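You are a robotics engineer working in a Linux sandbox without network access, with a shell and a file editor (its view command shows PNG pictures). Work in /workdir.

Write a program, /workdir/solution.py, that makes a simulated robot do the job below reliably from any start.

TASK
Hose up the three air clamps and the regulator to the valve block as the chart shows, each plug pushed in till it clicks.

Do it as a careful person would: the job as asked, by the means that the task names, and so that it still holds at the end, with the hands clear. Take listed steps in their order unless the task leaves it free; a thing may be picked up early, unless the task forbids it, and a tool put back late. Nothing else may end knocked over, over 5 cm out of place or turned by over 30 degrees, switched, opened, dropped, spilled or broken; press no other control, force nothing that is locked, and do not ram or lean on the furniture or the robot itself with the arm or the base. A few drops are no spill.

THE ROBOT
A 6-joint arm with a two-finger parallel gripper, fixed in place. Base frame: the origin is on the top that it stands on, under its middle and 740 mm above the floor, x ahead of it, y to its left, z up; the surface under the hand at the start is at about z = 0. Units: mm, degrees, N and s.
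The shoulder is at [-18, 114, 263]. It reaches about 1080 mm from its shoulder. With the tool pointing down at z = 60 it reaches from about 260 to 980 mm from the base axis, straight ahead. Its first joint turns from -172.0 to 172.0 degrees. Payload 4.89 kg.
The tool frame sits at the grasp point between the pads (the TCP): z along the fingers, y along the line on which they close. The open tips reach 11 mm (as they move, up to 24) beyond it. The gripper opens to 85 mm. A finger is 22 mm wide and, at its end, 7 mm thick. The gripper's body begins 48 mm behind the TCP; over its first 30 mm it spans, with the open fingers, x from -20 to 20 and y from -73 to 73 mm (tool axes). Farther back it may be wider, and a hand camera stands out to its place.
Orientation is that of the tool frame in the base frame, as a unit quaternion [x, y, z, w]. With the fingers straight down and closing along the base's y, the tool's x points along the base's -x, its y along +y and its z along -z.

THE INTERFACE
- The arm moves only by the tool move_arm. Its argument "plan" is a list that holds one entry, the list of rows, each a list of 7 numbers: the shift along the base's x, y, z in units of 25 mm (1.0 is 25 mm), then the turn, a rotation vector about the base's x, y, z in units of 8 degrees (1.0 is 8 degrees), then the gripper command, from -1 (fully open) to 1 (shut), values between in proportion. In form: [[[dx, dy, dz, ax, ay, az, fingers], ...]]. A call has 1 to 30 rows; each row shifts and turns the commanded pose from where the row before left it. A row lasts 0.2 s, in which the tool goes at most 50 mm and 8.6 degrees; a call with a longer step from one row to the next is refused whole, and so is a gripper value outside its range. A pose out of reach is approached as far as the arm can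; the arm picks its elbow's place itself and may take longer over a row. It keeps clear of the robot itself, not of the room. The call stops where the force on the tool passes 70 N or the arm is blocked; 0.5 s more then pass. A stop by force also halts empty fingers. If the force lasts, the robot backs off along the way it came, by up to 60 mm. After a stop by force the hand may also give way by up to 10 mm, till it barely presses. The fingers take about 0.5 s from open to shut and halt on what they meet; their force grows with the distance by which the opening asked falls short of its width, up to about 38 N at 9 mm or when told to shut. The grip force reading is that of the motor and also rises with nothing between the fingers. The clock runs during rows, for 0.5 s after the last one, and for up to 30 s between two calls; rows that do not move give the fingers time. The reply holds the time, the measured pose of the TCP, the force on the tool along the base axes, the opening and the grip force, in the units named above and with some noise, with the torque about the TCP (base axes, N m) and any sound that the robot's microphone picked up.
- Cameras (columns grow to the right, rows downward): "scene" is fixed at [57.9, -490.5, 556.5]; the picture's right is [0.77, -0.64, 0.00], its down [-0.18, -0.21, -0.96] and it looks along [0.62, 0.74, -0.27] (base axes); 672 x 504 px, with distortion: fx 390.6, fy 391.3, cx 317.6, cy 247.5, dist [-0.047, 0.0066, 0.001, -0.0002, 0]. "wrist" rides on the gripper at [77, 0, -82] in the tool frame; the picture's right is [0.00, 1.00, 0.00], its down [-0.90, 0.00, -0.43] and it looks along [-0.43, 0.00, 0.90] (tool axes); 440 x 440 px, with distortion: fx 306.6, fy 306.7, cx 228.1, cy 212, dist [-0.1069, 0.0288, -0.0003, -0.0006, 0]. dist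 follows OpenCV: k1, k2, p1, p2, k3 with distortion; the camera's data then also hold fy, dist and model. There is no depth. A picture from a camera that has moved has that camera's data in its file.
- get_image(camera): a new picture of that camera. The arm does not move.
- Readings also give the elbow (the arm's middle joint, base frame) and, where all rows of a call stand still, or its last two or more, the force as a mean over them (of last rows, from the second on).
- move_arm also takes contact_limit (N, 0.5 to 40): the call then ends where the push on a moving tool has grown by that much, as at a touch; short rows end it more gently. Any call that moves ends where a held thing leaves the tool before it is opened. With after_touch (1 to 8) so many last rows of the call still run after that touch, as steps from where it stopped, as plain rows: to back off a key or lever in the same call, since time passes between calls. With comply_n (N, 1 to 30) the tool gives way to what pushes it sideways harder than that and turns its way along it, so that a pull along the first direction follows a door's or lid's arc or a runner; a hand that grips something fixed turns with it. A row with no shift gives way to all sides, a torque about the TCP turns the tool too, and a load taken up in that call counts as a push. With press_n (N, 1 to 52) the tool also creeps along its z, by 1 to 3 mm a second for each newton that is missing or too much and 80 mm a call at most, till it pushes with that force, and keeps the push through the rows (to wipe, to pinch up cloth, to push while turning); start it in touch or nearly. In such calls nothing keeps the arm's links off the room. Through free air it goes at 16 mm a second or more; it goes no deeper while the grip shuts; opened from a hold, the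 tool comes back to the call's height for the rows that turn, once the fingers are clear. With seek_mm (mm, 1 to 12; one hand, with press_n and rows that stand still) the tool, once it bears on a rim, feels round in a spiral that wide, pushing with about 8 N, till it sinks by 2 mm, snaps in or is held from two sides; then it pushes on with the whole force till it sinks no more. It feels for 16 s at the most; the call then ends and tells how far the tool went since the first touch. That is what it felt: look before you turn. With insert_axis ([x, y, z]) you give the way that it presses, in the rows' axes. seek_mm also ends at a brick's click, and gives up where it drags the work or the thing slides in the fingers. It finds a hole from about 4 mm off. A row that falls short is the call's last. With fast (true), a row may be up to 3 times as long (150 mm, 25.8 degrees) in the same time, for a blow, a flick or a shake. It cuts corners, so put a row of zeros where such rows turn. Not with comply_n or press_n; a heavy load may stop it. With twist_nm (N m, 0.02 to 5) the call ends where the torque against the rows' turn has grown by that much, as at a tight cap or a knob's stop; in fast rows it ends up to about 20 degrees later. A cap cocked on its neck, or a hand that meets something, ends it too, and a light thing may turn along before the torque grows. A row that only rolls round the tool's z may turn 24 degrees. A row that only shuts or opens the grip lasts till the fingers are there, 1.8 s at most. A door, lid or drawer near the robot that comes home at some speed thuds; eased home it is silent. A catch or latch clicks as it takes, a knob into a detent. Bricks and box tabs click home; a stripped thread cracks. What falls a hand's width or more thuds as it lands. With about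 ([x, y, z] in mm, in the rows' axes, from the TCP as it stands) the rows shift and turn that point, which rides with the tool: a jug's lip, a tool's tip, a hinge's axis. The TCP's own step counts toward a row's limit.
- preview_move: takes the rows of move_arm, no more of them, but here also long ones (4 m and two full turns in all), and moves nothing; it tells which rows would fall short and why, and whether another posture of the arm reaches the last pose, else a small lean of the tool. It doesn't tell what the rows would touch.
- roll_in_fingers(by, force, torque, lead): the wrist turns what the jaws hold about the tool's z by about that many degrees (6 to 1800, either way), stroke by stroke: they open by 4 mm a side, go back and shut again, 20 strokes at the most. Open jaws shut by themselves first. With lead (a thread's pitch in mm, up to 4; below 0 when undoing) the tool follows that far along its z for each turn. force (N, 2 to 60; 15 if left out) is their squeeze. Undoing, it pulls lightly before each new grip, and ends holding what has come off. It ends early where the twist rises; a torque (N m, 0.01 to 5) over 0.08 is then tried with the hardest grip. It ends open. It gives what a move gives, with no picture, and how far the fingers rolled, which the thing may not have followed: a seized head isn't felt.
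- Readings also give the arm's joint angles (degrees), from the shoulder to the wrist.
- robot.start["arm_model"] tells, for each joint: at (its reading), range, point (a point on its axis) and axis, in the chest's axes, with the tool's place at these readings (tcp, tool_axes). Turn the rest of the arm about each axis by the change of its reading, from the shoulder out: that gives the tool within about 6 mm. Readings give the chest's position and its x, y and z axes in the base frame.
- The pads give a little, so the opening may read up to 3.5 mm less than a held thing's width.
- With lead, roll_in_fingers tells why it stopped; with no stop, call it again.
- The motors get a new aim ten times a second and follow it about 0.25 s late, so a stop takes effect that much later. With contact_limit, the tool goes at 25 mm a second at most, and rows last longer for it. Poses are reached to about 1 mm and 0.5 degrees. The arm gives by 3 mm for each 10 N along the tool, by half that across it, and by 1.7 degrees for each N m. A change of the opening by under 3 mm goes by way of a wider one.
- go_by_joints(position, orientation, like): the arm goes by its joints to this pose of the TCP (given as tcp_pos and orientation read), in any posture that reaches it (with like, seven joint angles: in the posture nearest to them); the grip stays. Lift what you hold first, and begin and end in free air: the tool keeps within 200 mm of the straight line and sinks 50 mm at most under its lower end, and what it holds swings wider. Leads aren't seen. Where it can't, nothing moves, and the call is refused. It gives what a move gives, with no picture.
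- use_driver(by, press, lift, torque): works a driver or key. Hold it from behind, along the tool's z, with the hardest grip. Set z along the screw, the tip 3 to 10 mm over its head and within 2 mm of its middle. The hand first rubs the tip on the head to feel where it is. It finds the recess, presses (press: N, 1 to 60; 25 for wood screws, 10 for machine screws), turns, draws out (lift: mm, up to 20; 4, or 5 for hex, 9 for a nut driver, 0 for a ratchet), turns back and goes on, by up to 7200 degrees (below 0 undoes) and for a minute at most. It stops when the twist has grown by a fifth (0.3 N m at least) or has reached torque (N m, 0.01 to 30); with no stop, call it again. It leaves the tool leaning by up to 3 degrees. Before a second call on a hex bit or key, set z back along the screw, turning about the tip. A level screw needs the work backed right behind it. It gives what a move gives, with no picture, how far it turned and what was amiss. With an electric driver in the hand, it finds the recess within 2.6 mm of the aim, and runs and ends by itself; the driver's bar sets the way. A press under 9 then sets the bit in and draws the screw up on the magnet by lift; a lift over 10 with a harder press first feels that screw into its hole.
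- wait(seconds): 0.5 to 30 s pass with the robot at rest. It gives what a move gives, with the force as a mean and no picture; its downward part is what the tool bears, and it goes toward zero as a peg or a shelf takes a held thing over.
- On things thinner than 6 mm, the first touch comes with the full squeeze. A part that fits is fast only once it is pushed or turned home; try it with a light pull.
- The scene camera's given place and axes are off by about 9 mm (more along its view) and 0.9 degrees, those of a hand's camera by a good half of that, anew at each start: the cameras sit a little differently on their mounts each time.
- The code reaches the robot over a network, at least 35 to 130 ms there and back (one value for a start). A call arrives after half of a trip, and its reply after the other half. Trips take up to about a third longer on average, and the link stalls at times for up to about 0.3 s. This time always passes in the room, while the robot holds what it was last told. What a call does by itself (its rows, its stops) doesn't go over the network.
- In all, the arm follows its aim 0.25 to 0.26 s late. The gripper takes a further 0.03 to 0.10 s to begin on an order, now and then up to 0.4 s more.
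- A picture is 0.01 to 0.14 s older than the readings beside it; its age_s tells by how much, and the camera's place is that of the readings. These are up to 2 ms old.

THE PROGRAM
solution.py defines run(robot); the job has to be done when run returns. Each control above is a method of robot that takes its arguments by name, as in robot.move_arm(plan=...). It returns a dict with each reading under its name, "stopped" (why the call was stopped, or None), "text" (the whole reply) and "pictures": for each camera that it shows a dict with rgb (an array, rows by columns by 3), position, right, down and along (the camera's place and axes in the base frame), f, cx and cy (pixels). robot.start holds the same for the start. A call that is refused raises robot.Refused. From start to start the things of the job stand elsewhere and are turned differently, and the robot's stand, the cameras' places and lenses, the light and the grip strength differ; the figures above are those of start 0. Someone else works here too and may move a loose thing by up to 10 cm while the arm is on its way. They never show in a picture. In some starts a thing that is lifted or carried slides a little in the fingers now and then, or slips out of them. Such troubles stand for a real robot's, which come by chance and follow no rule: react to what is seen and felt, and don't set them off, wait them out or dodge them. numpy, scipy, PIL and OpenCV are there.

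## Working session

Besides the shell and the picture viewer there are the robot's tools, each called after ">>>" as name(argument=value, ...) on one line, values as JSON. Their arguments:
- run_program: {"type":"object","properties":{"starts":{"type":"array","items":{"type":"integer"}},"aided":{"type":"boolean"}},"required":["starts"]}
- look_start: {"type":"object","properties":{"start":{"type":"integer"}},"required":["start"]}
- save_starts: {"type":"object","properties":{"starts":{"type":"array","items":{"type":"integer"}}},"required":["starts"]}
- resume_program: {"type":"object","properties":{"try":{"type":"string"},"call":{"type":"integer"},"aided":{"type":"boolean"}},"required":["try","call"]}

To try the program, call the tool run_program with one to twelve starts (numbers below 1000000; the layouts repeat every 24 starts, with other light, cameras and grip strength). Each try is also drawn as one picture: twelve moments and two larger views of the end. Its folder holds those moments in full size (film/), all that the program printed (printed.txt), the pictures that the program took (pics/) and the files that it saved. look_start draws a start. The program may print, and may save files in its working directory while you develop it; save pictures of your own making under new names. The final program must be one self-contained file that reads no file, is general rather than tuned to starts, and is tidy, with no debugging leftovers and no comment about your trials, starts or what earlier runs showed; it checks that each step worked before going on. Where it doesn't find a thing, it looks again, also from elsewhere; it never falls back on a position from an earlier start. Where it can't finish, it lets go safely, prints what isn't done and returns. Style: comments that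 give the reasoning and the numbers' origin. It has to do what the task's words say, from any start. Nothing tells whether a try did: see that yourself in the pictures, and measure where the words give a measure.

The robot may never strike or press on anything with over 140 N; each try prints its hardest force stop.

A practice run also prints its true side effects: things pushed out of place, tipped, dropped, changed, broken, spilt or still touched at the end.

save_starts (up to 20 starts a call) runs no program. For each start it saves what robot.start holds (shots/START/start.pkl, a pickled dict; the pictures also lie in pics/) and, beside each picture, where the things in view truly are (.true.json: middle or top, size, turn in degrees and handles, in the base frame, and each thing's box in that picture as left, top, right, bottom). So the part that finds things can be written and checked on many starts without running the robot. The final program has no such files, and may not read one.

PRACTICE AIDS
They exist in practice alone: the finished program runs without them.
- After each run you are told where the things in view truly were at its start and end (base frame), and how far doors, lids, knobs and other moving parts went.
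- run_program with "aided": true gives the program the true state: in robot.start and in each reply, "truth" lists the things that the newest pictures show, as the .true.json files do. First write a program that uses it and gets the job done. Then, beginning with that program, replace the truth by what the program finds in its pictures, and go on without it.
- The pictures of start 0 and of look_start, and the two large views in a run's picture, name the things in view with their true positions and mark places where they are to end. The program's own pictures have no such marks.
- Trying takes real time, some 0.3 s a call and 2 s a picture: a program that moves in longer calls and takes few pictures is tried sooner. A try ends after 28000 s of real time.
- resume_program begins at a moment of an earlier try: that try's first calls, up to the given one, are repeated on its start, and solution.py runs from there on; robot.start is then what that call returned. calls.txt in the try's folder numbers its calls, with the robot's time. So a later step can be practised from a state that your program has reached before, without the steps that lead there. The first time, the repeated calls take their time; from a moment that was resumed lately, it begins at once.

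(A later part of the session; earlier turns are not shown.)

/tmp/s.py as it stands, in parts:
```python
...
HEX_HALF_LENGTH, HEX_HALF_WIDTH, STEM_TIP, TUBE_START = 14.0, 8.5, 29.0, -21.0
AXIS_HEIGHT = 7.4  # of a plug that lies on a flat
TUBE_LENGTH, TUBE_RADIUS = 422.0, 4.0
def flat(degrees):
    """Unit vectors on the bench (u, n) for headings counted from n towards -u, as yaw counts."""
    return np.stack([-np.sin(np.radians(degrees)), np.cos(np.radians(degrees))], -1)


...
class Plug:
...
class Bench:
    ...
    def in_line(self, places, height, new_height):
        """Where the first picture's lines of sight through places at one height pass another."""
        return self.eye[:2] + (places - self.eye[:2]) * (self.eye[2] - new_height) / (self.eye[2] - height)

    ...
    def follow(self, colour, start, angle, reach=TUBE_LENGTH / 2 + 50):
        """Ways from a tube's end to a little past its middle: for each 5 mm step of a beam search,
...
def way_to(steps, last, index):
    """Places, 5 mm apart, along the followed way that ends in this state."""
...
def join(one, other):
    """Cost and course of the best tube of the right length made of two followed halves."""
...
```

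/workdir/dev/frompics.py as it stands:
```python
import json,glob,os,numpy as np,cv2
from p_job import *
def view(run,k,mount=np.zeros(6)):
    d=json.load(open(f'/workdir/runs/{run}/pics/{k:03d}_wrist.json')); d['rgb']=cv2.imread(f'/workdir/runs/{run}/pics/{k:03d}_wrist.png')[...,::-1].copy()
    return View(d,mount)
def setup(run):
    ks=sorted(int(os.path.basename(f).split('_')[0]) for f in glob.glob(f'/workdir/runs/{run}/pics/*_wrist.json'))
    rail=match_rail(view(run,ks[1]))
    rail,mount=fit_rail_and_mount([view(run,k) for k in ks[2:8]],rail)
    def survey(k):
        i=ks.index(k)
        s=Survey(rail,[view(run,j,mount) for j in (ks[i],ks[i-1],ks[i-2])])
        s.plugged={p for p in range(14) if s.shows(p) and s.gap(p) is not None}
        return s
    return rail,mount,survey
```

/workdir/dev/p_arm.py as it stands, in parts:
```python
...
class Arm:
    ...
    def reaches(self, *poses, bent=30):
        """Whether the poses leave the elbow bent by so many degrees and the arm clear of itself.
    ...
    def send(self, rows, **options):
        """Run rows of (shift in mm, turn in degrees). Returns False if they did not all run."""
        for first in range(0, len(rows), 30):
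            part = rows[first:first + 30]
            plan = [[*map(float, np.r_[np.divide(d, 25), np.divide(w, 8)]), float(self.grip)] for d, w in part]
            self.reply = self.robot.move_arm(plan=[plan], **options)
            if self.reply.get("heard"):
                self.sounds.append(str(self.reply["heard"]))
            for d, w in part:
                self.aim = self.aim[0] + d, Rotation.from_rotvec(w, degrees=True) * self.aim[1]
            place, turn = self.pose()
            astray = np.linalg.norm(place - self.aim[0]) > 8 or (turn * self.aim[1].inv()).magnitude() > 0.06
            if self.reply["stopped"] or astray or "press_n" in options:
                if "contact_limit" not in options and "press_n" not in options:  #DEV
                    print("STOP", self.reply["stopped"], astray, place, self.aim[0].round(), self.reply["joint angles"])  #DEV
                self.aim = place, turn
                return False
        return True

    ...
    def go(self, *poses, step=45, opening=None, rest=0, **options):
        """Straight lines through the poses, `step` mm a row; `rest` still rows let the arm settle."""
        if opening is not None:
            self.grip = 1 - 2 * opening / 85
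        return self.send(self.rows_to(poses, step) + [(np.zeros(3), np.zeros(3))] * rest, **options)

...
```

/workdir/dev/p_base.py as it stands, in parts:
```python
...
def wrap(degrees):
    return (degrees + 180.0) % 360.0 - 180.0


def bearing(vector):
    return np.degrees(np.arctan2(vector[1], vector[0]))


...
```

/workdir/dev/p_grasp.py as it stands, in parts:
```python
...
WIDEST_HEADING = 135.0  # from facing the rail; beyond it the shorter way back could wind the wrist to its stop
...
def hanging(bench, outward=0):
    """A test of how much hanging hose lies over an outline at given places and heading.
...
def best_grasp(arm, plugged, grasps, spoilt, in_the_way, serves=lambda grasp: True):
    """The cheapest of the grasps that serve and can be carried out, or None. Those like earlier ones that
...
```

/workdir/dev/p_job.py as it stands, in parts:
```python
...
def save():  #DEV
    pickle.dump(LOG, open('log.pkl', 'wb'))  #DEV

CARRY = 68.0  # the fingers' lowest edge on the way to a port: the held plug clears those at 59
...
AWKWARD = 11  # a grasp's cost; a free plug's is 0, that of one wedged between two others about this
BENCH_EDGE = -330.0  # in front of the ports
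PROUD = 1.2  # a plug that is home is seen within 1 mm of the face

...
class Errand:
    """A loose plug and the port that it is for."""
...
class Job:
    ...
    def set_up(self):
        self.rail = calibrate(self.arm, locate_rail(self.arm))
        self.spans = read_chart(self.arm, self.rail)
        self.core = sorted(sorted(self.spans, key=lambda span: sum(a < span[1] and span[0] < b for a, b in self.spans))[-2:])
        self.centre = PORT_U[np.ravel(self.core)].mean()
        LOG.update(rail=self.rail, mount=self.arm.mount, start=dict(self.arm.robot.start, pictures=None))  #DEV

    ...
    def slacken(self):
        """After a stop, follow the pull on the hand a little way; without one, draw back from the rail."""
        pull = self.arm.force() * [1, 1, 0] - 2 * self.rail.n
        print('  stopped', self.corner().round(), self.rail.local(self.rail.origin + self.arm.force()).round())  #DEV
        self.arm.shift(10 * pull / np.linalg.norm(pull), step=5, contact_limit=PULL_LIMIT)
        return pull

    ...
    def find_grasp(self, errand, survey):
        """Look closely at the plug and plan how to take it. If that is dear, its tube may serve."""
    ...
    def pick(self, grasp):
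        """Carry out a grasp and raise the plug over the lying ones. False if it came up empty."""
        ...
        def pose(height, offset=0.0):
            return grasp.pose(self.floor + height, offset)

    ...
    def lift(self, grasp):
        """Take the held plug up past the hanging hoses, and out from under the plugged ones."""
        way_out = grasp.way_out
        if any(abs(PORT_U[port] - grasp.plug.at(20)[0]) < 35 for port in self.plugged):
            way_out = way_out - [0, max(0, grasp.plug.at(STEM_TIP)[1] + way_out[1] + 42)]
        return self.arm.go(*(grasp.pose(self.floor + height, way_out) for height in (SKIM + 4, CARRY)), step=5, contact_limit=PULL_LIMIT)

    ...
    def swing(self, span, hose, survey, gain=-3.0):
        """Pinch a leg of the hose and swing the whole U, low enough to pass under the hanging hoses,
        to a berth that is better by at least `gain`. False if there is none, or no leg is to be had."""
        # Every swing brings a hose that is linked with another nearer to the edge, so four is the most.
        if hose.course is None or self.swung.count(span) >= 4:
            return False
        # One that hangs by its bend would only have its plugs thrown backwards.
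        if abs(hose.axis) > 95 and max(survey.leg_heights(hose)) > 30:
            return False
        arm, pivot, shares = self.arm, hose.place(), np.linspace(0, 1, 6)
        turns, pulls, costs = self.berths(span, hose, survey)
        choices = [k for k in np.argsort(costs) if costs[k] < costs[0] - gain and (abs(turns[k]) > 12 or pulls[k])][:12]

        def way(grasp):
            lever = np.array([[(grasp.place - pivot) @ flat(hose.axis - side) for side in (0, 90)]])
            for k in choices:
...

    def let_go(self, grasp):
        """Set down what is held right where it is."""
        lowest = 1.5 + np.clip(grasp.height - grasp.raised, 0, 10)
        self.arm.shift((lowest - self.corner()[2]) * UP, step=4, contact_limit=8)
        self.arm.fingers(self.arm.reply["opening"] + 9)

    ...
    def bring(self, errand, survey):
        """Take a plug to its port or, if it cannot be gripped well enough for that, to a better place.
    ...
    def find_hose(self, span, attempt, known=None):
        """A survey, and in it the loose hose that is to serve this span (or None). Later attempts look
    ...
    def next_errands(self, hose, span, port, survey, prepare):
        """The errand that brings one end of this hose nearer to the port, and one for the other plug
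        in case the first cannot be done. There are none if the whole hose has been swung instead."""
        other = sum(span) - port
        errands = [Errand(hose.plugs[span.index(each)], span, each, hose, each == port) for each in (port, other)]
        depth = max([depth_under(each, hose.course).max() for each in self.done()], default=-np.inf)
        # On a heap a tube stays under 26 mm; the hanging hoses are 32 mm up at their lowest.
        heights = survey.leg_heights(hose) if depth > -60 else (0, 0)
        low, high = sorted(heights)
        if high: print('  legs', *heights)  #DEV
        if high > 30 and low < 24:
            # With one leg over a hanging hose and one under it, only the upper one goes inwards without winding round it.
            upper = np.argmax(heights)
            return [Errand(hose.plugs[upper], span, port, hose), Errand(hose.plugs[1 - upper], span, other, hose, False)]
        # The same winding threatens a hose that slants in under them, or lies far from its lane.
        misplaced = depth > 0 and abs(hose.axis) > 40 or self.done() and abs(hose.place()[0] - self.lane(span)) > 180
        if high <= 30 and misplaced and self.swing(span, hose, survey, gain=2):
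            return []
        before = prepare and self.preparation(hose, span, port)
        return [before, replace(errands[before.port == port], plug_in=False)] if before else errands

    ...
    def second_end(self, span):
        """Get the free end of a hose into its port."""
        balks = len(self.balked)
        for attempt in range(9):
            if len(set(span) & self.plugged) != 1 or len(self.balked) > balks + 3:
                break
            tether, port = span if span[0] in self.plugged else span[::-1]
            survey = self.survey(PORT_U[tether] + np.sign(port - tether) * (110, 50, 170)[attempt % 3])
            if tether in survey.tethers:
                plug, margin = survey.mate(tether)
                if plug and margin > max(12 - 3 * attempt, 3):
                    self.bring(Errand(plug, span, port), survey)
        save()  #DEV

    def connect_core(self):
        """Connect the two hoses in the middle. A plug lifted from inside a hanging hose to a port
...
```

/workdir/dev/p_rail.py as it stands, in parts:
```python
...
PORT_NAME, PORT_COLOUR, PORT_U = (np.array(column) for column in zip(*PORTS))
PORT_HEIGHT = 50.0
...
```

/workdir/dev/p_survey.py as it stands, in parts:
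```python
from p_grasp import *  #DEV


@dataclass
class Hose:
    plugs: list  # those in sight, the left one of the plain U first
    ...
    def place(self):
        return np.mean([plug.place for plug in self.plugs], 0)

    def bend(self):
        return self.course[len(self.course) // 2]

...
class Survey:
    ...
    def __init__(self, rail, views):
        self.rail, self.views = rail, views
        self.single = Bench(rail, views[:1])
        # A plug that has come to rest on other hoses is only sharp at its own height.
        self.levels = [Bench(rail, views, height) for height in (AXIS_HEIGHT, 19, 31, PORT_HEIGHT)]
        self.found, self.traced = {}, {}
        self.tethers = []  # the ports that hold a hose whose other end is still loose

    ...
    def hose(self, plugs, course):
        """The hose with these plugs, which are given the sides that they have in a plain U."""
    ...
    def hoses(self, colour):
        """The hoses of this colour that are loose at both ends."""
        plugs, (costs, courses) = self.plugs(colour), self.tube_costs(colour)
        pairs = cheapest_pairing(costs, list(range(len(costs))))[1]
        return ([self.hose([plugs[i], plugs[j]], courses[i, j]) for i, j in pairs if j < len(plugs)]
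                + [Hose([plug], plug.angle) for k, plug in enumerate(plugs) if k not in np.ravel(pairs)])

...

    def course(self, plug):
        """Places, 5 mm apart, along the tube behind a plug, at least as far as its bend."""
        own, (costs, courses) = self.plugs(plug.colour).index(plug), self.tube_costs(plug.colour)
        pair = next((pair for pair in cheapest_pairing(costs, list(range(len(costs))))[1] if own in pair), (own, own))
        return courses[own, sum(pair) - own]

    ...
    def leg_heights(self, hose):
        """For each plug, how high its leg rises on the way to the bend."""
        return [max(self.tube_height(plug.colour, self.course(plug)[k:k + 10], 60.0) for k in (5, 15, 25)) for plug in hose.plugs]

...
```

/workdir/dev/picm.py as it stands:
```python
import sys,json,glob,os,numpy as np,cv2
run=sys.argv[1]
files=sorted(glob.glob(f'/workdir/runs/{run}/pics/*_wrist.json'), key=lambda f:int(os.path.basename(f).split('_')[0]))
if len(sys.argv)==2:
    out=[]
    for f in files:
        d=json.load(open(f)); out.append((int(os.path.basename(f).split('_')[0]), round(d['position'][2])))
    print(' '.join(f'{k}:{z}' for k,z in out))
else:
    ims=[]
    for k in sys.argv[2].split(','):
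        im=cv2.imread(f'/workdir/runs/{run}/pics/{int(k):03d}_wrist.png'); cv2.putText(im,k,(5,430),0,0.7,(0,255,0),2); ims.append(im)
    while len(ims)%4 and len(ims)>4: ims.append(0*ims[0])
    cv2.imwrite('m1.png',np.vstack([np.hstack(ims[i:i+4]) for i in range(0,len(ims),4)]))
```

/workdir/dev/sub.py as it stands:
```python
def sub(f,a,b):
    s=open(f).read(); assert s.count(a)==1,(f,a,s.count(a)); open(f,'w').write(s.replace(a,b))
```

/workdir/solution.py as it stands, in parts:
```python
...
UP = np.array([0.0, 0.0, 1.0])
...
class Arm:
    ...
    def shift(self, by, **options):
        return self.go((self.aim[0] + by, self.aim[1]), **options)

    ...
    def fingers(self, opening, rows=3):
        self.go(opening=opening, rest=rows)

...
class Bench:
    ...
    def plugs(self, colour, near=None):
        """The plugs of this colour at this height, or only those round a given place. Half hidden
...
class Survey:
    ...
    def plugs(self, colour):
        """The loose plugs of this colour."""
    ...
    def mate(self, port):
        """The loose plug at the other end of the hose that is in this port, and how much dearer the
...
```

View /workdir/dev/m1.png

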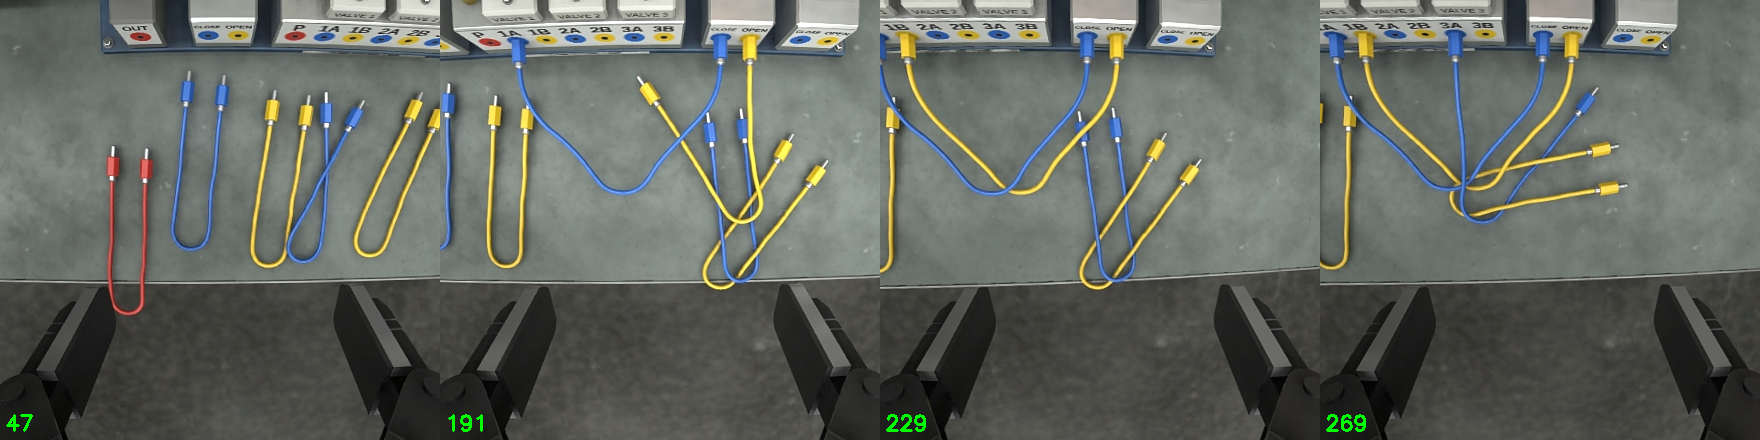

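```bash
cd /workdir/runs; python3 - <<'E'
L=[l.split() for l in open('037_start460/calls.txt') if l[0].isdigit()]
t=0;line=[];first=None
for l in L:
    d=float(l[1])-t;t=float(l[1])
    if l[3]=='get_image':
        if len(line)>3: print(first,' '.join(line))
        line=[]
    else:
        if not line: first=(l[0],round(t))
        line.append(f'{d:.1f}')
E
```

```text
('59', 71) 2.8 3.0 0.8 1.4 1.6 2.7 1.0 1.6 1.6 2.8 5.2 2.2
('72', 96) 1.0 2.2 3.6 1.2 1.2 1.2 1.2 1.8 2.2 6.6 3.4 1.8
('101', 142) 2.6 3.0 1.6 3.2 0.9 1.6 1.6 2.6 6.6 2.2
('112', 166) 1.0 2.2 3.6 1.2 1.2 1.2 1.2 1.8 2.0 6.6 3.4 2.6
('135', 206) 2.7 3.0 2.5 3.7 3.8 1.2 1.2 1.0 1.6 1.4 6.6 1.4 1.6 1.4 4.0 6.5 2.9
('163', 264) 3.0 3.0 1.6 2.5 1.0 2.0 1.6 2.6 6.6 2.8 2.2
('175', 291) 1.2 2.2 3.6 1.2 1.2 1.2 1.2 1.8 2.0 6.6 3.4 2.2
('198', 332) 3.4 2.8 1.0 1.4 3.6 1.6 1.2 2.0 1.2 1.6 2.0 3.6 6.6 1.4 2.3
('214', 365) 1.0 2.2 3.6 6.6 1.2 1.2 1.2 1.2 2.2 1.4 1.6 6.6 1.2 1.2 1.2 1.2 1.4 1.9 6.7 3.3 2.1
('246', 428) 3.0 3.0 0.8 1.8 1.6 1.5 1.8 1.6 2.7 1.2 2.3 1.2 1.8 6.6 3.1 2.0
('273', 474) 2.6 3.0 0.7 1.6 1.6 2.6 1.0 1.6 1.6 3.0 6.6 1.0 2.2
('287', 502) 1.0 2.2 3.6 1.2 1.2 1.2 1.2 1.8 2.0 6.6 3.4 1.8
('310', 541) 2.7 3.0 0.8 1.4 1.6 2.3 1.0 1.6 1.6 2.6 6.0 2.2
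('323', 566) 1.0 2.2 3.6 1.2 1.2 1.2 1.2 1.8 2.0 6.6 3.4 2.2
('346', 606) 3.2 3.0 0.8 1.8 1.6 2.8 1.0 1.8 1.6 2.8 6.6 3.8 2.2
('360', 637) 1.0 2.2 1.2 1.2 1.2 1.2 1.0 4.3 1.2 1.4 2.0 6.6 3.4 2.1
('385', 680) 3.1 3.0 0.8 1.4 1.6 3.1 1.0 1.6 1.6 2.6 6.6 2.0 2.2
('399', 709) 1.0 2.2 1.2 1.2 1.2 1.2 1.2 1.0 3.8 3.6 6.6 1.2 1.2 1.2 1.2 2.0 2.0 6.6 3.4 3.4
('430', 767) 2.4 3.0 0.8 1.4 1.6 2.3 1.5 1.6 1.5 1.7 1.0 1.2 2.2 4.0 6.6 2.0 2.0
('458', 814) 2.4 3.0 0.8 1.4 2.2 2.7 2.8 1.2 1.0 1.6 1.4 3.0 5.8 2.2
('473', 844) 1.0 2.2 1.2 1.2 1.2 1.4 1.0 4.1 1.2 1.4 2.0 6.5 3.5 2.4
('498', 887) 2.6 3.0 1.6 2.9 1.0 1.6 1.4 2.6 4.8 2.2
('509', 909) 1.0 2.2 3.6 1.2 1.2 1.2 1.2 1.8 2.2 6.6 3.4 2.0
('532', 948) 2.4 3.2 1.6 2.0 1.0 1.6 1.6 2.6 6.6 3.2 2.2
('544', 975) 1.0 2.2 3.6 1.2 1.2 1.2 1.2 1.6 2.0 6.6 3.4 2.4
('567', 1015) 2.6 3.2 1.6 3.0 1.0 1.6 1.4 2.6 5.2 2.2
('578', 1038) 1.1 2.1 3.7 1.1 1.2 1.2 1.2 1.8 2.2 6.6 3.4 2.2
('601', 1078) 2.8 3.0 0.8 1.4 1.7 1.2 3.4 6.4 2.0
('621', 1111) 2.8 3.0 0.8 1.4 1.6 1.5 1.2 2.0 1.8 1.4 3.4 6.4 2.0
('645', 1151) 3.2 3.0 0.8 1.4 1.6 3.0 1.0 1.8 2.2 1.6 3.0 6.6 1.2 2.0
('670', 1194) 3.4 3.2 1.6 3.0 1.0 1.6 1.6 4.6 2.4 1.4 4.4 3.2 2.4
('694', 1238) 3.0 3.0 0.8 1.4 1.6 2.5 1.0 1.6 1.4 2.8 3.4 2.2
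('707', 1261) 1.0 2.2 3.6 1.2 1.2 1.2 1.2 1.4 2.2 6.5 3.4 2.4
('730', 1301) 3.5 2.9 1.7 2.0 1.0 1.6 1.6 2.6 6.6 3.8 2.2
('742', 1328) 1.2 2.2 3.6 1.2 1.2 1.2 1.2 1.8 2.0 6.5 3.5 2.8
```

```bash
cd /workdir/dev; python3 - <<'E'
import glob,os
ks=sorted(int(os.path.basename(f).split('_')[0]) for f in glob.glob('/workdir/runs/037_start460/pics/*_wrist.json'))[1:]
L=[l.split() for l in open('/workdir/runs/037_start460/calls.txt') if l[0].isdigit()]
g=[int(l[0]) for l in L if l[3]=='get_image']
m=dict(zip(g,ks)); print(len(g),len(ks))
sel=[m[c] for c in (245,429,600,620)]
print(sel); os.system('python3 picm.py 037_start460 '+','.join(map(str,sel)))
E
```

```text
175 175
[285, 480, 658, 678]
```

View /workdir/dev/m1.png

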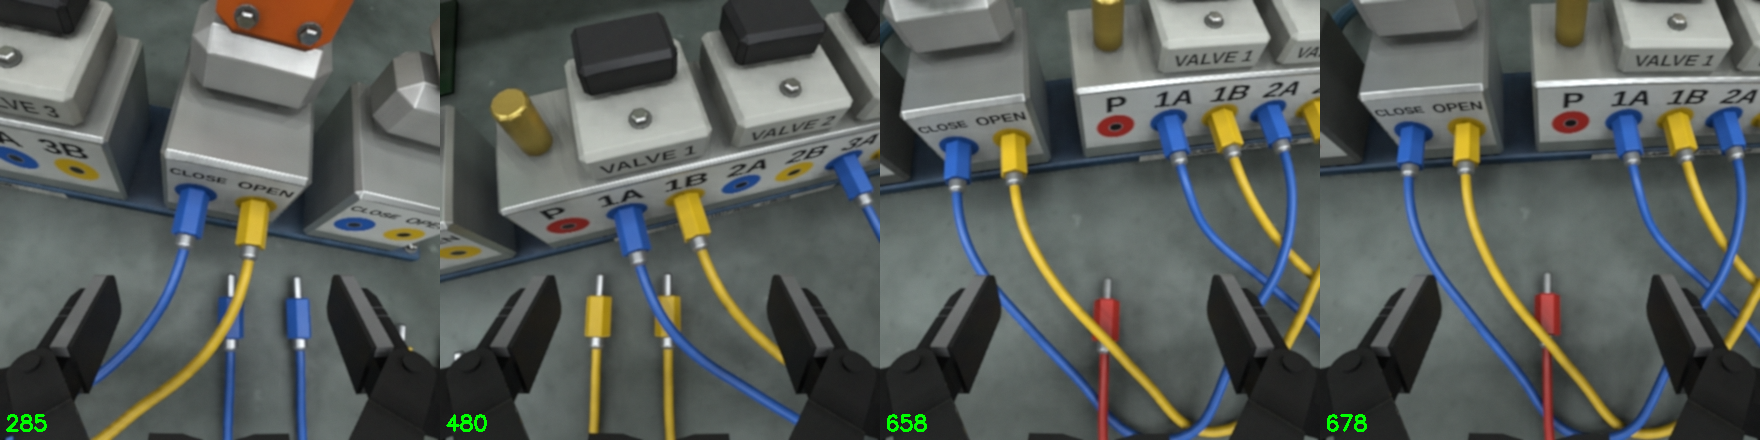

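```bash
cd /workdir/dev; python3 - <<'E'
from sub import sub
sub('p_arm.py','''                if "contact_limit" not in options and "press_n" not in options:  #DEV
                    print("STOP", self.reply["stopped"], astray, place, self.aim[0].round(), self.reply["joint angles"])  #DEV
''','''                if "70 N" in str(self.reply["stopped"]) or "blocked" in str(self.reply["stopped"]) or not options and np.linalg.norm(place - self.aim[0]) > 30:  #DEV
                    import traceback; print("STOP", self.reply["text"], options, self.aim[0].round(1), [(f.name, f.lineno) for f in traceback.extract_stack()[-6:-1]])  #DEV
''')
sub('p_job.py','''BENCH_EDGE = -330.0  # in front of the ports
''','')
sub('p_survey.py','''from p_grasp import *  #DEV

''','''from p_grasp import *  #DEV

BENCH_EDGE = -330.0  # in front of the ports

''')
sub('p_survey.py','''        self.found, self.traced = {}, {}
''','''        self.found, self.traced, self.unseen = {}, {}, {}
''')
sub('p_survey.py','''    def course(self, plug):
        """Places, 5 mm apart, along the tube behind a plug, at least as far as its bend."""
''','''    def overboard(self, port):
        """If the hose in this port runs over the bench's edge, its free plug as if the tube went straight on."""
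        colour, start = PORT_COLOUR[port], self.single.in_line((PORT_U[port], -37), PORT_HEIGHT, AXIS_HEIGHT)
        steps = self.single.follow(colour, start, 180, TUBE_LENGTH)
        over = [costs + 1000 * (places[:, 1] > BENCH_EDGE) for places, _, costs, _ in steps]
        last = np.argmin([costs.min() for costs in over])
        print('  overboard', round(over[last].min()), last)  #DEV
        # From the bend of a U to the edge it would have to cross bare bench for a cost of about 40.
        if over[last].min() > 30:
            return None
        course = way_to(steps, last, over[last].argmin())[::-1]
        angle = bearing(course[0] - course[12]) - 90
        course = np.vstack([course[0] + np.arange(TUBE_LENGTH - 5 * len(course), 0, -5)[:, None] * flat(angle), course])
        plug = Plug(colour, course[0] - TUBE_START * flat(angle), angle)
        self.unseen[plug] = course
        return plug

    def course(self, plug):
        """Places, 5 mm apart, along the tube behind a plug, at least as far as its bend."""
        if plug in self.unseen:
            return self.unseen[plug]
''')
sub('p_job.py','''        if abs(hose.axis) > 95 and max(survey.leg_heights(hose)) > 30:''','''        if abs(hose.axis) > 80 and max(survey.leg_heights(hose)) > 26:''')
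sub('p_job.py','''        if high <= 30 and misplaced and''','''        if high <= 26 and misplaced and''')
sub('p_job.py','''    def let_go(self, grasp):''','''    def haul(self, tether, survey, other_side):
        """If the free end of this port's hose hangs over the bench's edge, lift it by its tube and lay it
        behind the hanging hoses. It goes to the side to which the hose bends, or it would spring back."""
        arm, plug = self.arm, survey.overboard(tether)
        if not plug:
            return
        course = survey.course(plug)
        side = np.sign(flat(plug.angle) @ flat(bearing(course[-35] - course[-1]))) * (-1 if other_side else 1)

        def way(grasp):
            angle = wrap(grasp.angle) + wrap(-80 * side - grasp.angle - 180 * grasp.flipped)
            # Up to 130 mm of tube hang down; held this high, the plug slides up past the edge.
            poses = [grasp.pose(self.floor + 110, (0, 30)), grasp.pose(self.floor + 110, place=np.array([PORT_U[tether] + 50 * side, -255]), angle=angle)]
            return abs(angle) < WIDEST_HEADING and arm.reaches(*poses, bent=15) and poses

        pinches = [replace(each, cost=each.cost - each.forward / 15) for each in survey.pinches(plug) if each.place[1] > BENCH_EDGE]
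        grasp = best_grasp(arm, self.plugged, pinches, self.spoilt, hanging(survey.levels[0]), way)
        print('  haul', plug, side, grasp)  #DEV
        if grasp and self.pick(grasp):
            if not arm.go(*way(grasp), step=5, contact_limit=5):
                self.slacken()
            self.let_go(grasp)

    def let_go(self, grasp):''')
sub('p_job.py','''                    self.bring(Errand(plug, span, port), survey)
        save()''','''                    self.bring(Errand(plug, span, port), survey)
                elif attempt % 2:
                    self.haul(tether, survey, other_side=attempt == 5)
        save()''')
E
python3 - <<'E'
from frompics import *
rail,mount,survey=setup('037_start463')
for k in (430,436,442):
    s=survey(k); s.tethers=[9]
    p=s.overboard(9); c=s.course(p)
    print(p, len(c), np.sign(flat(p.angle) @ flat(bearing(c[-35] - c[-1]))), [(g,g.place.round(),round(wrap(g.angle))) for g in s.pinches(p) if g.flipped])
for k,t in ((191,11),(269,8),(523,7)):
    s=survey(k); print(s.plugged); s.tethers=[t]; print(s.overboard(t))
E
cat wrapper.py
```

```text
  overboard 3 69
y(192,-415,153|1.00) 85 -1.0 [([tube a-85 l10 y-176 r0.0 o26 e[0. 0.] c4.6], array([ 232., -340.]), -23), ([tube a-97 l10 y-176 r0.0 o26 e[0. 0.] c5.1], array([ 235., -329.]), -23), ([tube a-107 l10 y-177 r0.0 o26 e[0. 0.] c5.5], array([ 240., -319.]), -24), ([tube a-118 l10 y-181 r0.0 o26 z3 e[0. 0.] c5.9], array([ 243., -309.]), -28), ([tube a-129 l10 y-185 r0.0 o26 z6 e[0. 0.] c6.2], array([ 247., -299.]), -32), ([tube a-139 l10 y-188 r0.0 o26 z9 e[0. 0.] c6.6], array([ 252., -289.]), -35), ([tube a-150 l10 y-191 r0.0 o26 z12 e[0. 0.] c7.0], array([ 257., -280.]), -38), ([tube a-160 l10 y-194 r0.0 o26 z16 e[0. 0.] c7.5], array([ 262., -271.]), -41), ([tube a-170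 l10 y-195 r0.0 o26 z20 e[0. 0.] c8.0], array([ 268., -263.]), -42)]
  overboard 3 69
y(191,-413,152|1.00) 85 -1.0 [([tube a-85 l10 y-178 r0.0 o26 e[0. 0.] c4.5], array([ 231., -339.]), -26), ([tube a-96 l10 y-178 r0.0 o26 e[0. 0.] c4.9], array([ 235., -328.]), -26), ([tube a-107 l10 y-178 r0.0 o26 e[0. 0.] c5.4], array([ 240., -318.]), -25), ([tube a-118 l10 y-179 r0.0 o26 z2 e[0. 0.] c5.8], array([ 244., -308.]), -27), ([tube a-129 l10 y-182 r0.0 o26 z6 e[0. 0.] c6.2], array([ 248., -298.]), -30), ([tube a-139 l10 y-187 r0.0 o26 z9 e[0. 0.] c6.6], array([ 253., -289.]), -35), ([tube a-149 l10 y-191 r0.0 o26 z12 e[0. 0.] c7.0], array([ 257., -279.]), -39), ([tube a-160 l10 y-196 r0.0 o26 z15 e[0. 0.] c7.4], array([ 262., -270.]), -43), ([tube a-169 l10 y-197 r0.0 o26 z19 e[0. 0.] c7.9], array([ 269., -263.]), -44)]
  overboard 2 69
y(193,-415,153|1.00) 85 -1.0 [([tube a-85 l10 y-175 r0.0 o26 e[0. 0.] c4.6], array([ 232., -339.]), -22), ([tube a-96 l10 y-176 r0.0 o26 e[0. 0.] c5.0], array([ 236., -329.]), -23), ([tube a-107 l10 y-178 r0.0 o26 e[0. 0.] c5.5], array([ 240., -318.]), -25), ([tube a-118 l10 y-181 r0.0 o26 z3 e[0. 0.] c5.9], array([ 244., -308.]), -28), ([tube a-129 l10 y-186 r0.0 o26 z6 e[0. 0.] c6.2], array([ 248., -299.]), -32), ([tube a-139 l10 y-190 r0.0 o26 z9 e[0. 0.] c6.6], array([ 252., -289.]), -37), ([tube a-150 l10 y-194 r0.0 o26 z12 e[0. 0.] c7.0], array([ 256., -279.]), -41), ([tube a-160 l10 y-196 r0.0 o26 z15 e[0. 0.] c7.4], array([ 262., -271.]), -43), ([tube a-170 l10 y-194 r0.0 o26 z20 e[0. 0.] c8.0], array([ 269., -263.]), -40)]
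{10, 11, 4}
  overboard 3 66
y(270,-439,174|1.00)
{4, 5, 8, 10, 11}
  overboard 1000 0
None
{4, 5, 7, 8, 9, 10}
  overboard 1000 0
None
import sys, io, traceback, contextlib, importlib; sys.path.insert(0,'/workdir/dev')
import p_job, resume
def run(robot):
    name=open('/workdir/dev/current.txt').read().strip()
    with open('out.txt','w',buffering=1) as f, contextlib.redirect_stdout(f):
        try: importlib.import_module(name).run(resume.Counting(robot))
        except Exception: traceback.print_exc(file=f)
        p_job.save()
    print(open('out.txt').read().splitlines()[-1])
```

```bash
cd /workdir/dev; python3 - <<'E'
from sub import sub
sub('p_job.py','elif attempt % 2:\n                    self.haul','elif attempt % 2 and not plug:\n                    self.haul')
sub('p_job.py','if each.place[1] > BENCH_EDGE]','if each.place[1] > BENCH_EDGE + 8]')
E
cat > t_haul.py <<'E'
import p_job
from p_job import *
class J(Job):
    thrown=None
    def first_end(self, span, port, either=False):
        # wrong plug in, in half of the cases
        if span in ((9,13),(1,6)) and self.cross and not set(span)&self.plugged:
            survey,hose=self.find_hose(span,0)
            if hose and len(hose.plugs)==2:
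                print('CROSS')
                self.bring(Errand(hose.plugs[1-span.index(port)],span,port,hose),survey)
        Job.first_end(self,span,port,either)
    def second_end(self, span):
        if span not in self.core and span not in self.thrown and len(set(span)&self.plugged)==1:
            self.thrown.append(span)
            tether,port=span if span[0] in self.plugged else span[::-1]
            survey=self.survey(PORT_U[tether]+np.sign(port-tether)*60)
            plug,_=survey.mate(tether)
            if plug:
                side=np.sign(plug.place[0]-PORT_U[tether])
                g=self.find_grasp(Errand(plug,span,port),survey)
                if g and g.part=='body' and self.pick(g):
                    self.lift(g); arm=self.arm; U=PORT_U[tether]
                    ps=[g.pose(CARRY,place=np.array([U+side*200,-230]),angle=-side*85), g.pose(CARRY,place=np.array([U+side*140,-390]),angle=-side*130),
                        replace(g,lean=g.lean-40).pose(-35,place=np.array([U+side*60,-400]),angle=-side*135)]
                    if arm.reaches(*ps,bent=12):
                        print('THROW',span,side,arm.go(*ps,step=8,contact_limit=6))
                        arm.fingers(40); arm.shift(150*UP,step=10)
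                    else:
                        print('NOTHROW'); self.let_go(g)
        Job.second_end(self,span)
def run(robot):
    J.thrown=[]; J.cross=int(np.asarray(robot.start['pictures']['wrist']['rgb']).sum())%2
    p_job.Job=J
    p_job.run(robot)
E
sed -i 's/^class J(Job):/Base=Job\nclass J(Base):/; s/Job.first_end(self/Base.first_end(self/; s/Job.second_end(self/Base.second_end(self/' t_haul.py
echo t_haul > current.txt; cp wrapper.py ../solution.py
```

```text
(no output)
```

>>> run_program(starts=[481,482,485,486,489,490])

```text
start 481: the program ran to its end; ended at 2302 s after 1182 calls; force stops 0; side effects: none; picture: runs/038_start481/film.png
truly, at the start (base frame, mm): red air hose middle [264.0, -391.0, 4.0]; red hose plug middle [226.0, -267.0, 8.0], turned 6.0 degrees; red hose plug middle [273.0, -262.0, 8.0], turned 6.0 degrees; blue air hose middle [408.0, -378.0, 6.0]; blue hose plug middle [340.0, -271.0, 8.0], turned 22.0 degrees; blue hose plug middle [363.0, -260.0, 8.0], turned 31.0 degrees; yellow air hose middle [450.0, -351.0, 6.0]; yellow hose plug middle [448.0, -223.0, 8.0], turned -9.0 degrees; yellow hose plug middle [491.0, -229.0, 8.0], turned -9.0 degrees; blue air hose middle [573.0, -294.0, 4.0]; blue hose plug middle [544.0, -168.0, 8.0], turned 2.0 degrees; blue hose plug middle [591.0, -166.0, 8.0], turned 2.0 degrees; yellow air hose middle [635.0, -332.0, 6.0]; yellow hose plug middle [634.0, -201.0, 8.0], turned -8.0 degrees; yellow hose plug middle [659.0, -210.0, 8.0], turned 2.0 degrees; blue air hose middle [702.0, -300.0, 6.0]
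truly, at the end (base frame, mm): red air hose middle [348.0, -238.0, 43.0]; red hose plug middle [255.0, -119.0, 50.0], turned 0.0 degrees; red hose plug middle [442.0, -119.0, 50.0], turned 0.0 degrees; blue air hose middle [441.0, -226.0, 52.0]; blue hose plug middle [550.0, -119.0, 50.0], turned 0.0 degrees; blue hose plug middle [337.0, -119.0, 50.0], turned 0.0 degrees; yellow air hose middle [480.0, -234.0, 35.0]; yellow hose plug middle [373.0, -119.0, 50.0], turned 1.0 degrees; yellow hose plug middle [586.0, -119.0, 50.0], turned -1.0 degrees; blue air hose middle [602.0, -227.0, 31.0]; blue hose plug middle [478.0, -119.0, 50.0], turned 1.0 degrees; blue hose plug middle [727.0, -119.0, 50.0], turned -1.0 degrees; yellow air hose middle [634.0, -225.0, 28.0]; yellow hose plug middle [514.0, -119.0, 50.0], turned 1.0 degrees; yellow hose plug middle [763.0, -119.0, 50.0], turned -1.0 degrees; blue air hose middle [725.0, -234.0, 27.0]
RESULT 14 2302.3 []

start 482: the program ran to its end; ended at 1833 s after 977 calls; force stops 0; side effects: none; picture: runs/038_start482/film.png
truly, at the start (base frame, mm): red air hose middle [234.0, -376.0, 10.0]; red hose plug middle [266.0, -254.0, 8.0], turned 168.0 degrees; red hose plug middle [316.0, -282.0, 8.0], turned 136.0 degrees; blue air hose middle [306.0, -338.0, 4.0]; blue hose plug middle [324.0, -210.0, 8.0], turned -20.0 degrees; blue hose plug middle [370.0, -225.0, 8.0], turned -18.0 degrees; yellow air hose middle [492.0, -368.0, 4.0]; yellow hose plug middle [446.0, -247.0, 8.0], turned 10.0 degrees; yellow hose plug middle [493.0, -239.0, 8.0], turned 10.0 degrees; blue air hose middle [579.0, -324.0, 4.0]; blue hose plug middle [548.0, -200.0, 8.0], turned 4.0 degrees; blue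 hose plug middle [595.0, -196.0, 8.0], turned 3.0 degrees; yellow air hose middle [654.0, -357.0, 4.0]; yellow hose plug middle [636.0, -228.0, 8.0], turned -3.0 degrees; yellow hose plug middle [684.0, -233.0, 8.0], turned -2.0 degrees; blue air hose middle [838.0, -344.0, 4.0]
truly, at the end (base frame, mm): red air hose middle [373.0, -225.0, 54.0]; red hose plug middle [442.0, -119.0, 50.0], turned -179.0 degrees; red hose plug middle [256.0, -120.0, 50.0], turned -27.0 degrees; blue air hose middle [435.0, -235.0, 42.0]; blue hose plug middle [337.0, -119.0, 50.0], turned 0.0 degrees; blue hose plug middle [550.0, -119.0, 50.0], turned -1.0 degrees; yellow air hose middle [457.0, -231.0, 42.0]; yellow hose plug middle [373.0, -119.0, 50.0], turned 0.0 degrees; yellow hose plug middle [585.0, -119.0, 50.0], turned -2.0 degrees; blue air hose middle [602.0, -228.0, 31.0]; blue hose plug middle [478.0, -119.0, 50.0], turned 1.0 degrees; blue hose plug middle [727.0, -119.0, 50.0], turned -1.0 degrees; yellow air hose middle [636.0, -228.0, 33.0]; yellow hose plug middle [514.0, -119.0, 50.0], turned 1.0 degrees; yellow hose plug middle [763.0, -119.0, 50.0], turned -1.0 degrees; blue air hose middle [722.0, -235.0, 33.0]
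RESULT 14 1833.0 ['thud', 'thud', 'thud']

start 485: the program ran to its end; ended at 1812 s after 919 calls; force stops 0; side effects: none; picture: runs/038_start485/film.png
truly, at the start (base frame, mm): red air hose middle [372.0, 135.0, 4.0]; red hose plug middle [248.0, 171.0, 8.0], turned 64.0 degrees; red hose plug middle [269.0, 213.0, 8.0], turned 64.0 degrees; blue air hose middle [423.0, 344.0, 4.0]; blue hose plug middle [300.0, 302.0, 8.0], turned 98.0 degrees; blue hose plug middle [294.0, 349.0, 8.0], turned 98.0 degrees; yellow air hose middle [458.0, 438.0, 4.0]; yellow hose plug middle [329.0, 447.0, 8.0], turned 75.0 degrees; yellow hose plug middle [341.0, 493.0, 8.0], turned 75.0 degrees; blue air hose middle [387.0, 542.0, 4.0]; blue hose plug middle [262.0, 511.0, 8.0], turned 93.0 degrees; blue hose plug middle [259.0, 558.0, 8.0], turned 93.0 degrees; yellow air hose middle [417.0, 631.0, 4.0]; yellow hose plug middle [289.0, 644.0, 8.0], turned 74.0 degrees; yellow hose plug middle [302.0, 689.0, 8.0], turned 74.0 degrees; blue air hose middle [401.0, 748.0, 4.0]
truly, at the end (base frame, mm): red air hose middle [339.0, 350.0, 45.0]; red hose plug middle [219.0, 255.0, 50.0], turned 90.0 degrees; red hose plug middle [219.0, 442.0, 50.0], turned 90.0 degrees; blue air hose middle [328.0, 448.0, 46.0]; blue hose plug middle [219.0, 550.0, 50.0], turned 89.0 degrees; blue hose plug middle [220.0, 338.0, 50.0], turned 92.0 degrees; yellow air hose middle [330.0, 462.0, 38.0]; yellow hose plug middle [220.0, 373.0, 49.0], turned 89.0 degrees; yellow hose plug middle [219.0, 585.0, 50.0], turned 89.0 degrees; blue air hose middle [328.0, 604.0, 32.0]; blue hose plug middle [219.0, 479.0, 50.0], turned 92.0 degrees; blue hose plug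 middle [219.0, 727.0, 50.0], turned 89.0 degrees; yellow air hose middle [327.0, 635.0, 29.0]; yellow hose plug middle [219.0, 514.0, 50.0], turned 91.0 degrees; yellow hose plug middle [220.0, 763.0, 50.0], turned 89.0 degrees; blue air hose middle [336.0, 723.0, 39.0]
RESULT 14 1811.9 ['thud']

start 486: the program ran to its end; ended at 1598 s after 855 calls; force stops 0; side effects: none; picture: runs/038_start486/film.png
truly, at the start (base frame, mm): red air hose middle [195.0, -299.0, 4.0]; red hose plug middle [158.0, -176.0, 8.0], turned 6.0 degrees; red hose plug middle [204.0, -171.0, 8.0], turned 6.0 degrees; blue air hose middle [334.0, -353.0, 4.0]; blue hose plug middle [334.0, -224.0, 8.0], turned -10.0 degrees; blue hose plug middle [380.0, -232.0, 8.0], turned -10.0 degrees; yellow air hose middle [471.0, -336.0, 4.0]; yellow hose plug middle [430.0, -214.0, 8.0], turned 8.0 degrees; yellow hose plug middle [476.0, -207.0, 8.0], turned 8.0 degrees; blue air hose middle [591.0, -310.0, 7.0]; blue hose plug middle [540.0, -190.0, 8.0], turned 14.0 degrees; blue hose plug middle [584.0, -183.0, 8.0], turned 14.0 degrees; yellow air hose middle [654.0, -344.0, 6.0]; yellow hose plug middle [654.0, -217.0, 8.0], turned -12.0 degrees; yellow hose plug middle [703.0, -223.0, 8.0], turned -12.0 degrees; blue air hose middle [796.0, -364.0, 4.0]
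truly, at the end (base frame, mm): red air hose middle [350.0, -238.0, 38.0]; red hose plug middle [255.0, -119.0, 50.0], turned 1.0 degrees; red hose plug middle [442.0, -119.0, 50.0], turned 0.0 degrees; blue air hose middle [444.0, -235.0, 37.0]; blue hose plug middle [337.0, -119.0, 50.0], turned 1.0 degrees; blue hose plug middle [550.0, -119.0, 50.0], turned 0.0 degrees; yellow air hose middle [481.0, -234.0, 35.0]; yellow hose plug middle [373.0, -119.0, 50.0], turned 1.0 degrees; yellow hose plug middle [586.0, -119.0, 50.0], turned -1.0 degrees; blue air hose middle [603.0, -228.0, 33.0]; blue hose plug middle [478.0, -119.0, 50.0], turned 1.0 degrees; blue hose plug middle [727.0, -119.0, 50.0], turned -1.0 degrees; yellow air hose middle [638.0, -227.0, 30.0]; yellow hose plug middle [514.0, -119.0, 50.0], turned 1.0 degrees; yellow hose plug middle [763.0, -119.0, 50.0], turned -1.0 degrees; blue air hose middle [724.0, -235.0, 35.0]
RESULT 14 1597.7 ['thud']

start 489: the program ran to its end; ended at 1729 s after 878 calls; force stops 1, the hardest at 78 N; side effects: none; picture: runs/038_start489/film.png
truly, at the start (base frame, mm): red air hose middle [323.0, 105.0, 4.0]; red hose plug middle [195.0, 116.0, 8.0], turned 75.0 degrees; red hose plug middle [207.0, 161.0, 8.0], turned 75.0 degrees; blue air hose middle [364.0, 202.0, 4.0]; blue hose plug middle [241.0, 242.0, 8.0], turned 61.0 degrees; blue hose plug middle [264.0, 283.0, 8.0], turned 61.0 degrees; yellow air hose middle [349.0, 388.0, 4.0]; yellow hose plug middle [231.0, 336.0, 8.0], turned 103.0 degrees; yellow hose plug middle [220.0, 382.0, 8.0], turned 103.0 degrees; blue air hose middle [385.0, 491.0, 4.0]; blue hose plug middle [257.0, 483.0, 8.0], turned 83.0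 degrees; blue hose plug middle [262.0, 530.0, 8.0], turned 83.0 degrees; yellow air hose middle [364.0, 598.0, 4.0]; yellow hose plug middle [237.0, 572.0, 8.0], turned 91.0 degrees; yellow hose plug middle [237.0, 619.0, 8.0], turned 91.0 degrees; blue air hose middle [410.0, 687.0, 4.0]
truly, at the end (base frame, mm): red air hose middle [287.0, 300.0, 44.0]; red hose plug middle [167.0, 205.0, 50.0], turned 91.0 degrees; red hose plug middle [167.0, 392.0, 50.0], turned 90.0 degrees; blue air hose middle [282.0, 398.0, 42.0]; blue hose plug middle [167.0, 287.0, 50.0], turned 91.0 degrees; blue hose plug middle [167.0, 500.0, 50.0], turned 89.0 degrees; yellow air hose middle [283.0, 418.0, 40.0]; yellow hose plug middle [167.0, 323.0, 50.0], turned 90.0 degrees; yellow hose plug middle [167.0, 536.0, 50.0], turned 89.0 degrees; blue air hose middle [276.0, 556.0, 31.0]; blue hose plug middle [167.0, 429.0, 50.0], turned 92.0 degrees; blue hose plug middle [167.0, 677.0, 50.0], turned 89.0 degrees; yellow air hose middle [276.0, 587.0, 34.0]; yellow hose plug middle [167.0, 464.0, 50.0], turned 92.0 degrees; yellow hose plug middle [167.0, 712.0, 50.0], turned 89.0 degrees; blue air hose middle [281.0, 669.0, 31.0]
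RESULT 14 1729.2 []

start 490: the program ran to its end; ended at 2961 s after 1478 calls; force stops 0; side effects: none; picture: runs/038_start490/film.png
truly, at the start (base frame, mm): red air hose middle [228.0, -313.0, 4.0]; red hose plug middle [224.0, -184.0, 8.0], turned -9.0 degrees; red hose plug middle [270.0, -191.0, 8.0], turned -9.0 degrees; blue air hose middle [302.0, -301.0, 4.0]; blue hose plug middle [320.0, -173.0, 8.0], turned -19.0 degrees; blue hose plug middle [365.0, -188.0, 8.0], turned -19.0 degrees; yellow air hose middle [441.0, -288.0, 4.0]; yellow hose plug middle [435.0, -159.0, 8.0], turned -8.0 degrees; yellow hose plug middle [481.0, -165.0, 8.0], turned -8.0 degrees; blue air hose middle [547.0, -253.0, 6.0]; blue hose plug middle [531.0, -125.0, 8.0], turned -2.0 degrees; blue hose plug middle [561.0, -128.0, 8.0], turned 3.0 degrees; yellow air hose middle [602.0, -250.0, 6.0]; yellow hose plug middle [615.0, -122.0, 8.0], turned -17.0 degrees; yellow hose plug middle [656.0, -132.0, 8.0], turned -15.0 degrees; blue air hose middle [727.0, -308.0, 4.0]
truly, at the end (base frame, mm): red air hose middle [348.0, -188.0, 36.0]; red hose plug middle [255.0, -69.0, 50.0], turned 1.0 degrees; red hose plug middle [442.0, -69.0, 50.0], turned -1.0 degrees; blue air hose middle [445.0, -175.0, 57.0]; blue hose plug middle [550.0, -69.0, 50.0], turned 0.0 degrees; blue hose plug middle [337.0, -69.0, 50.0], turned 1.0 degrees; yellow air hose middle [463.0, -177.0, 46.0]; yellow hose plug middle [373.0, -69.0, 50.0], turned 0.0 degrees; yellow hose plug middle [586.0, -69.0, 50.0], turned -1.0 degrees; blue air hose middle [596.0, -174.0, 26.0]; blue hose plug middle [478.0, -69.0, 50.0], turned 1.0 degrees; blue hose plug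 middle [727.0, -69.0, 50.0], turned -1.0 degrees; yellow air hose middle [652.0, -176.0, 32.0]; yellow hose plug middle [515.0, -69.0, 50.0], turned 2.0 degrees; yellow hose plug middle [763.0, -69.0, 50.0], turned 0.0 degrees; blue air hose middle [731.0, -178.0, 33.0]
RESULT 14 2960.4 ['thud', 'thud', 'thud', 'thud']
```

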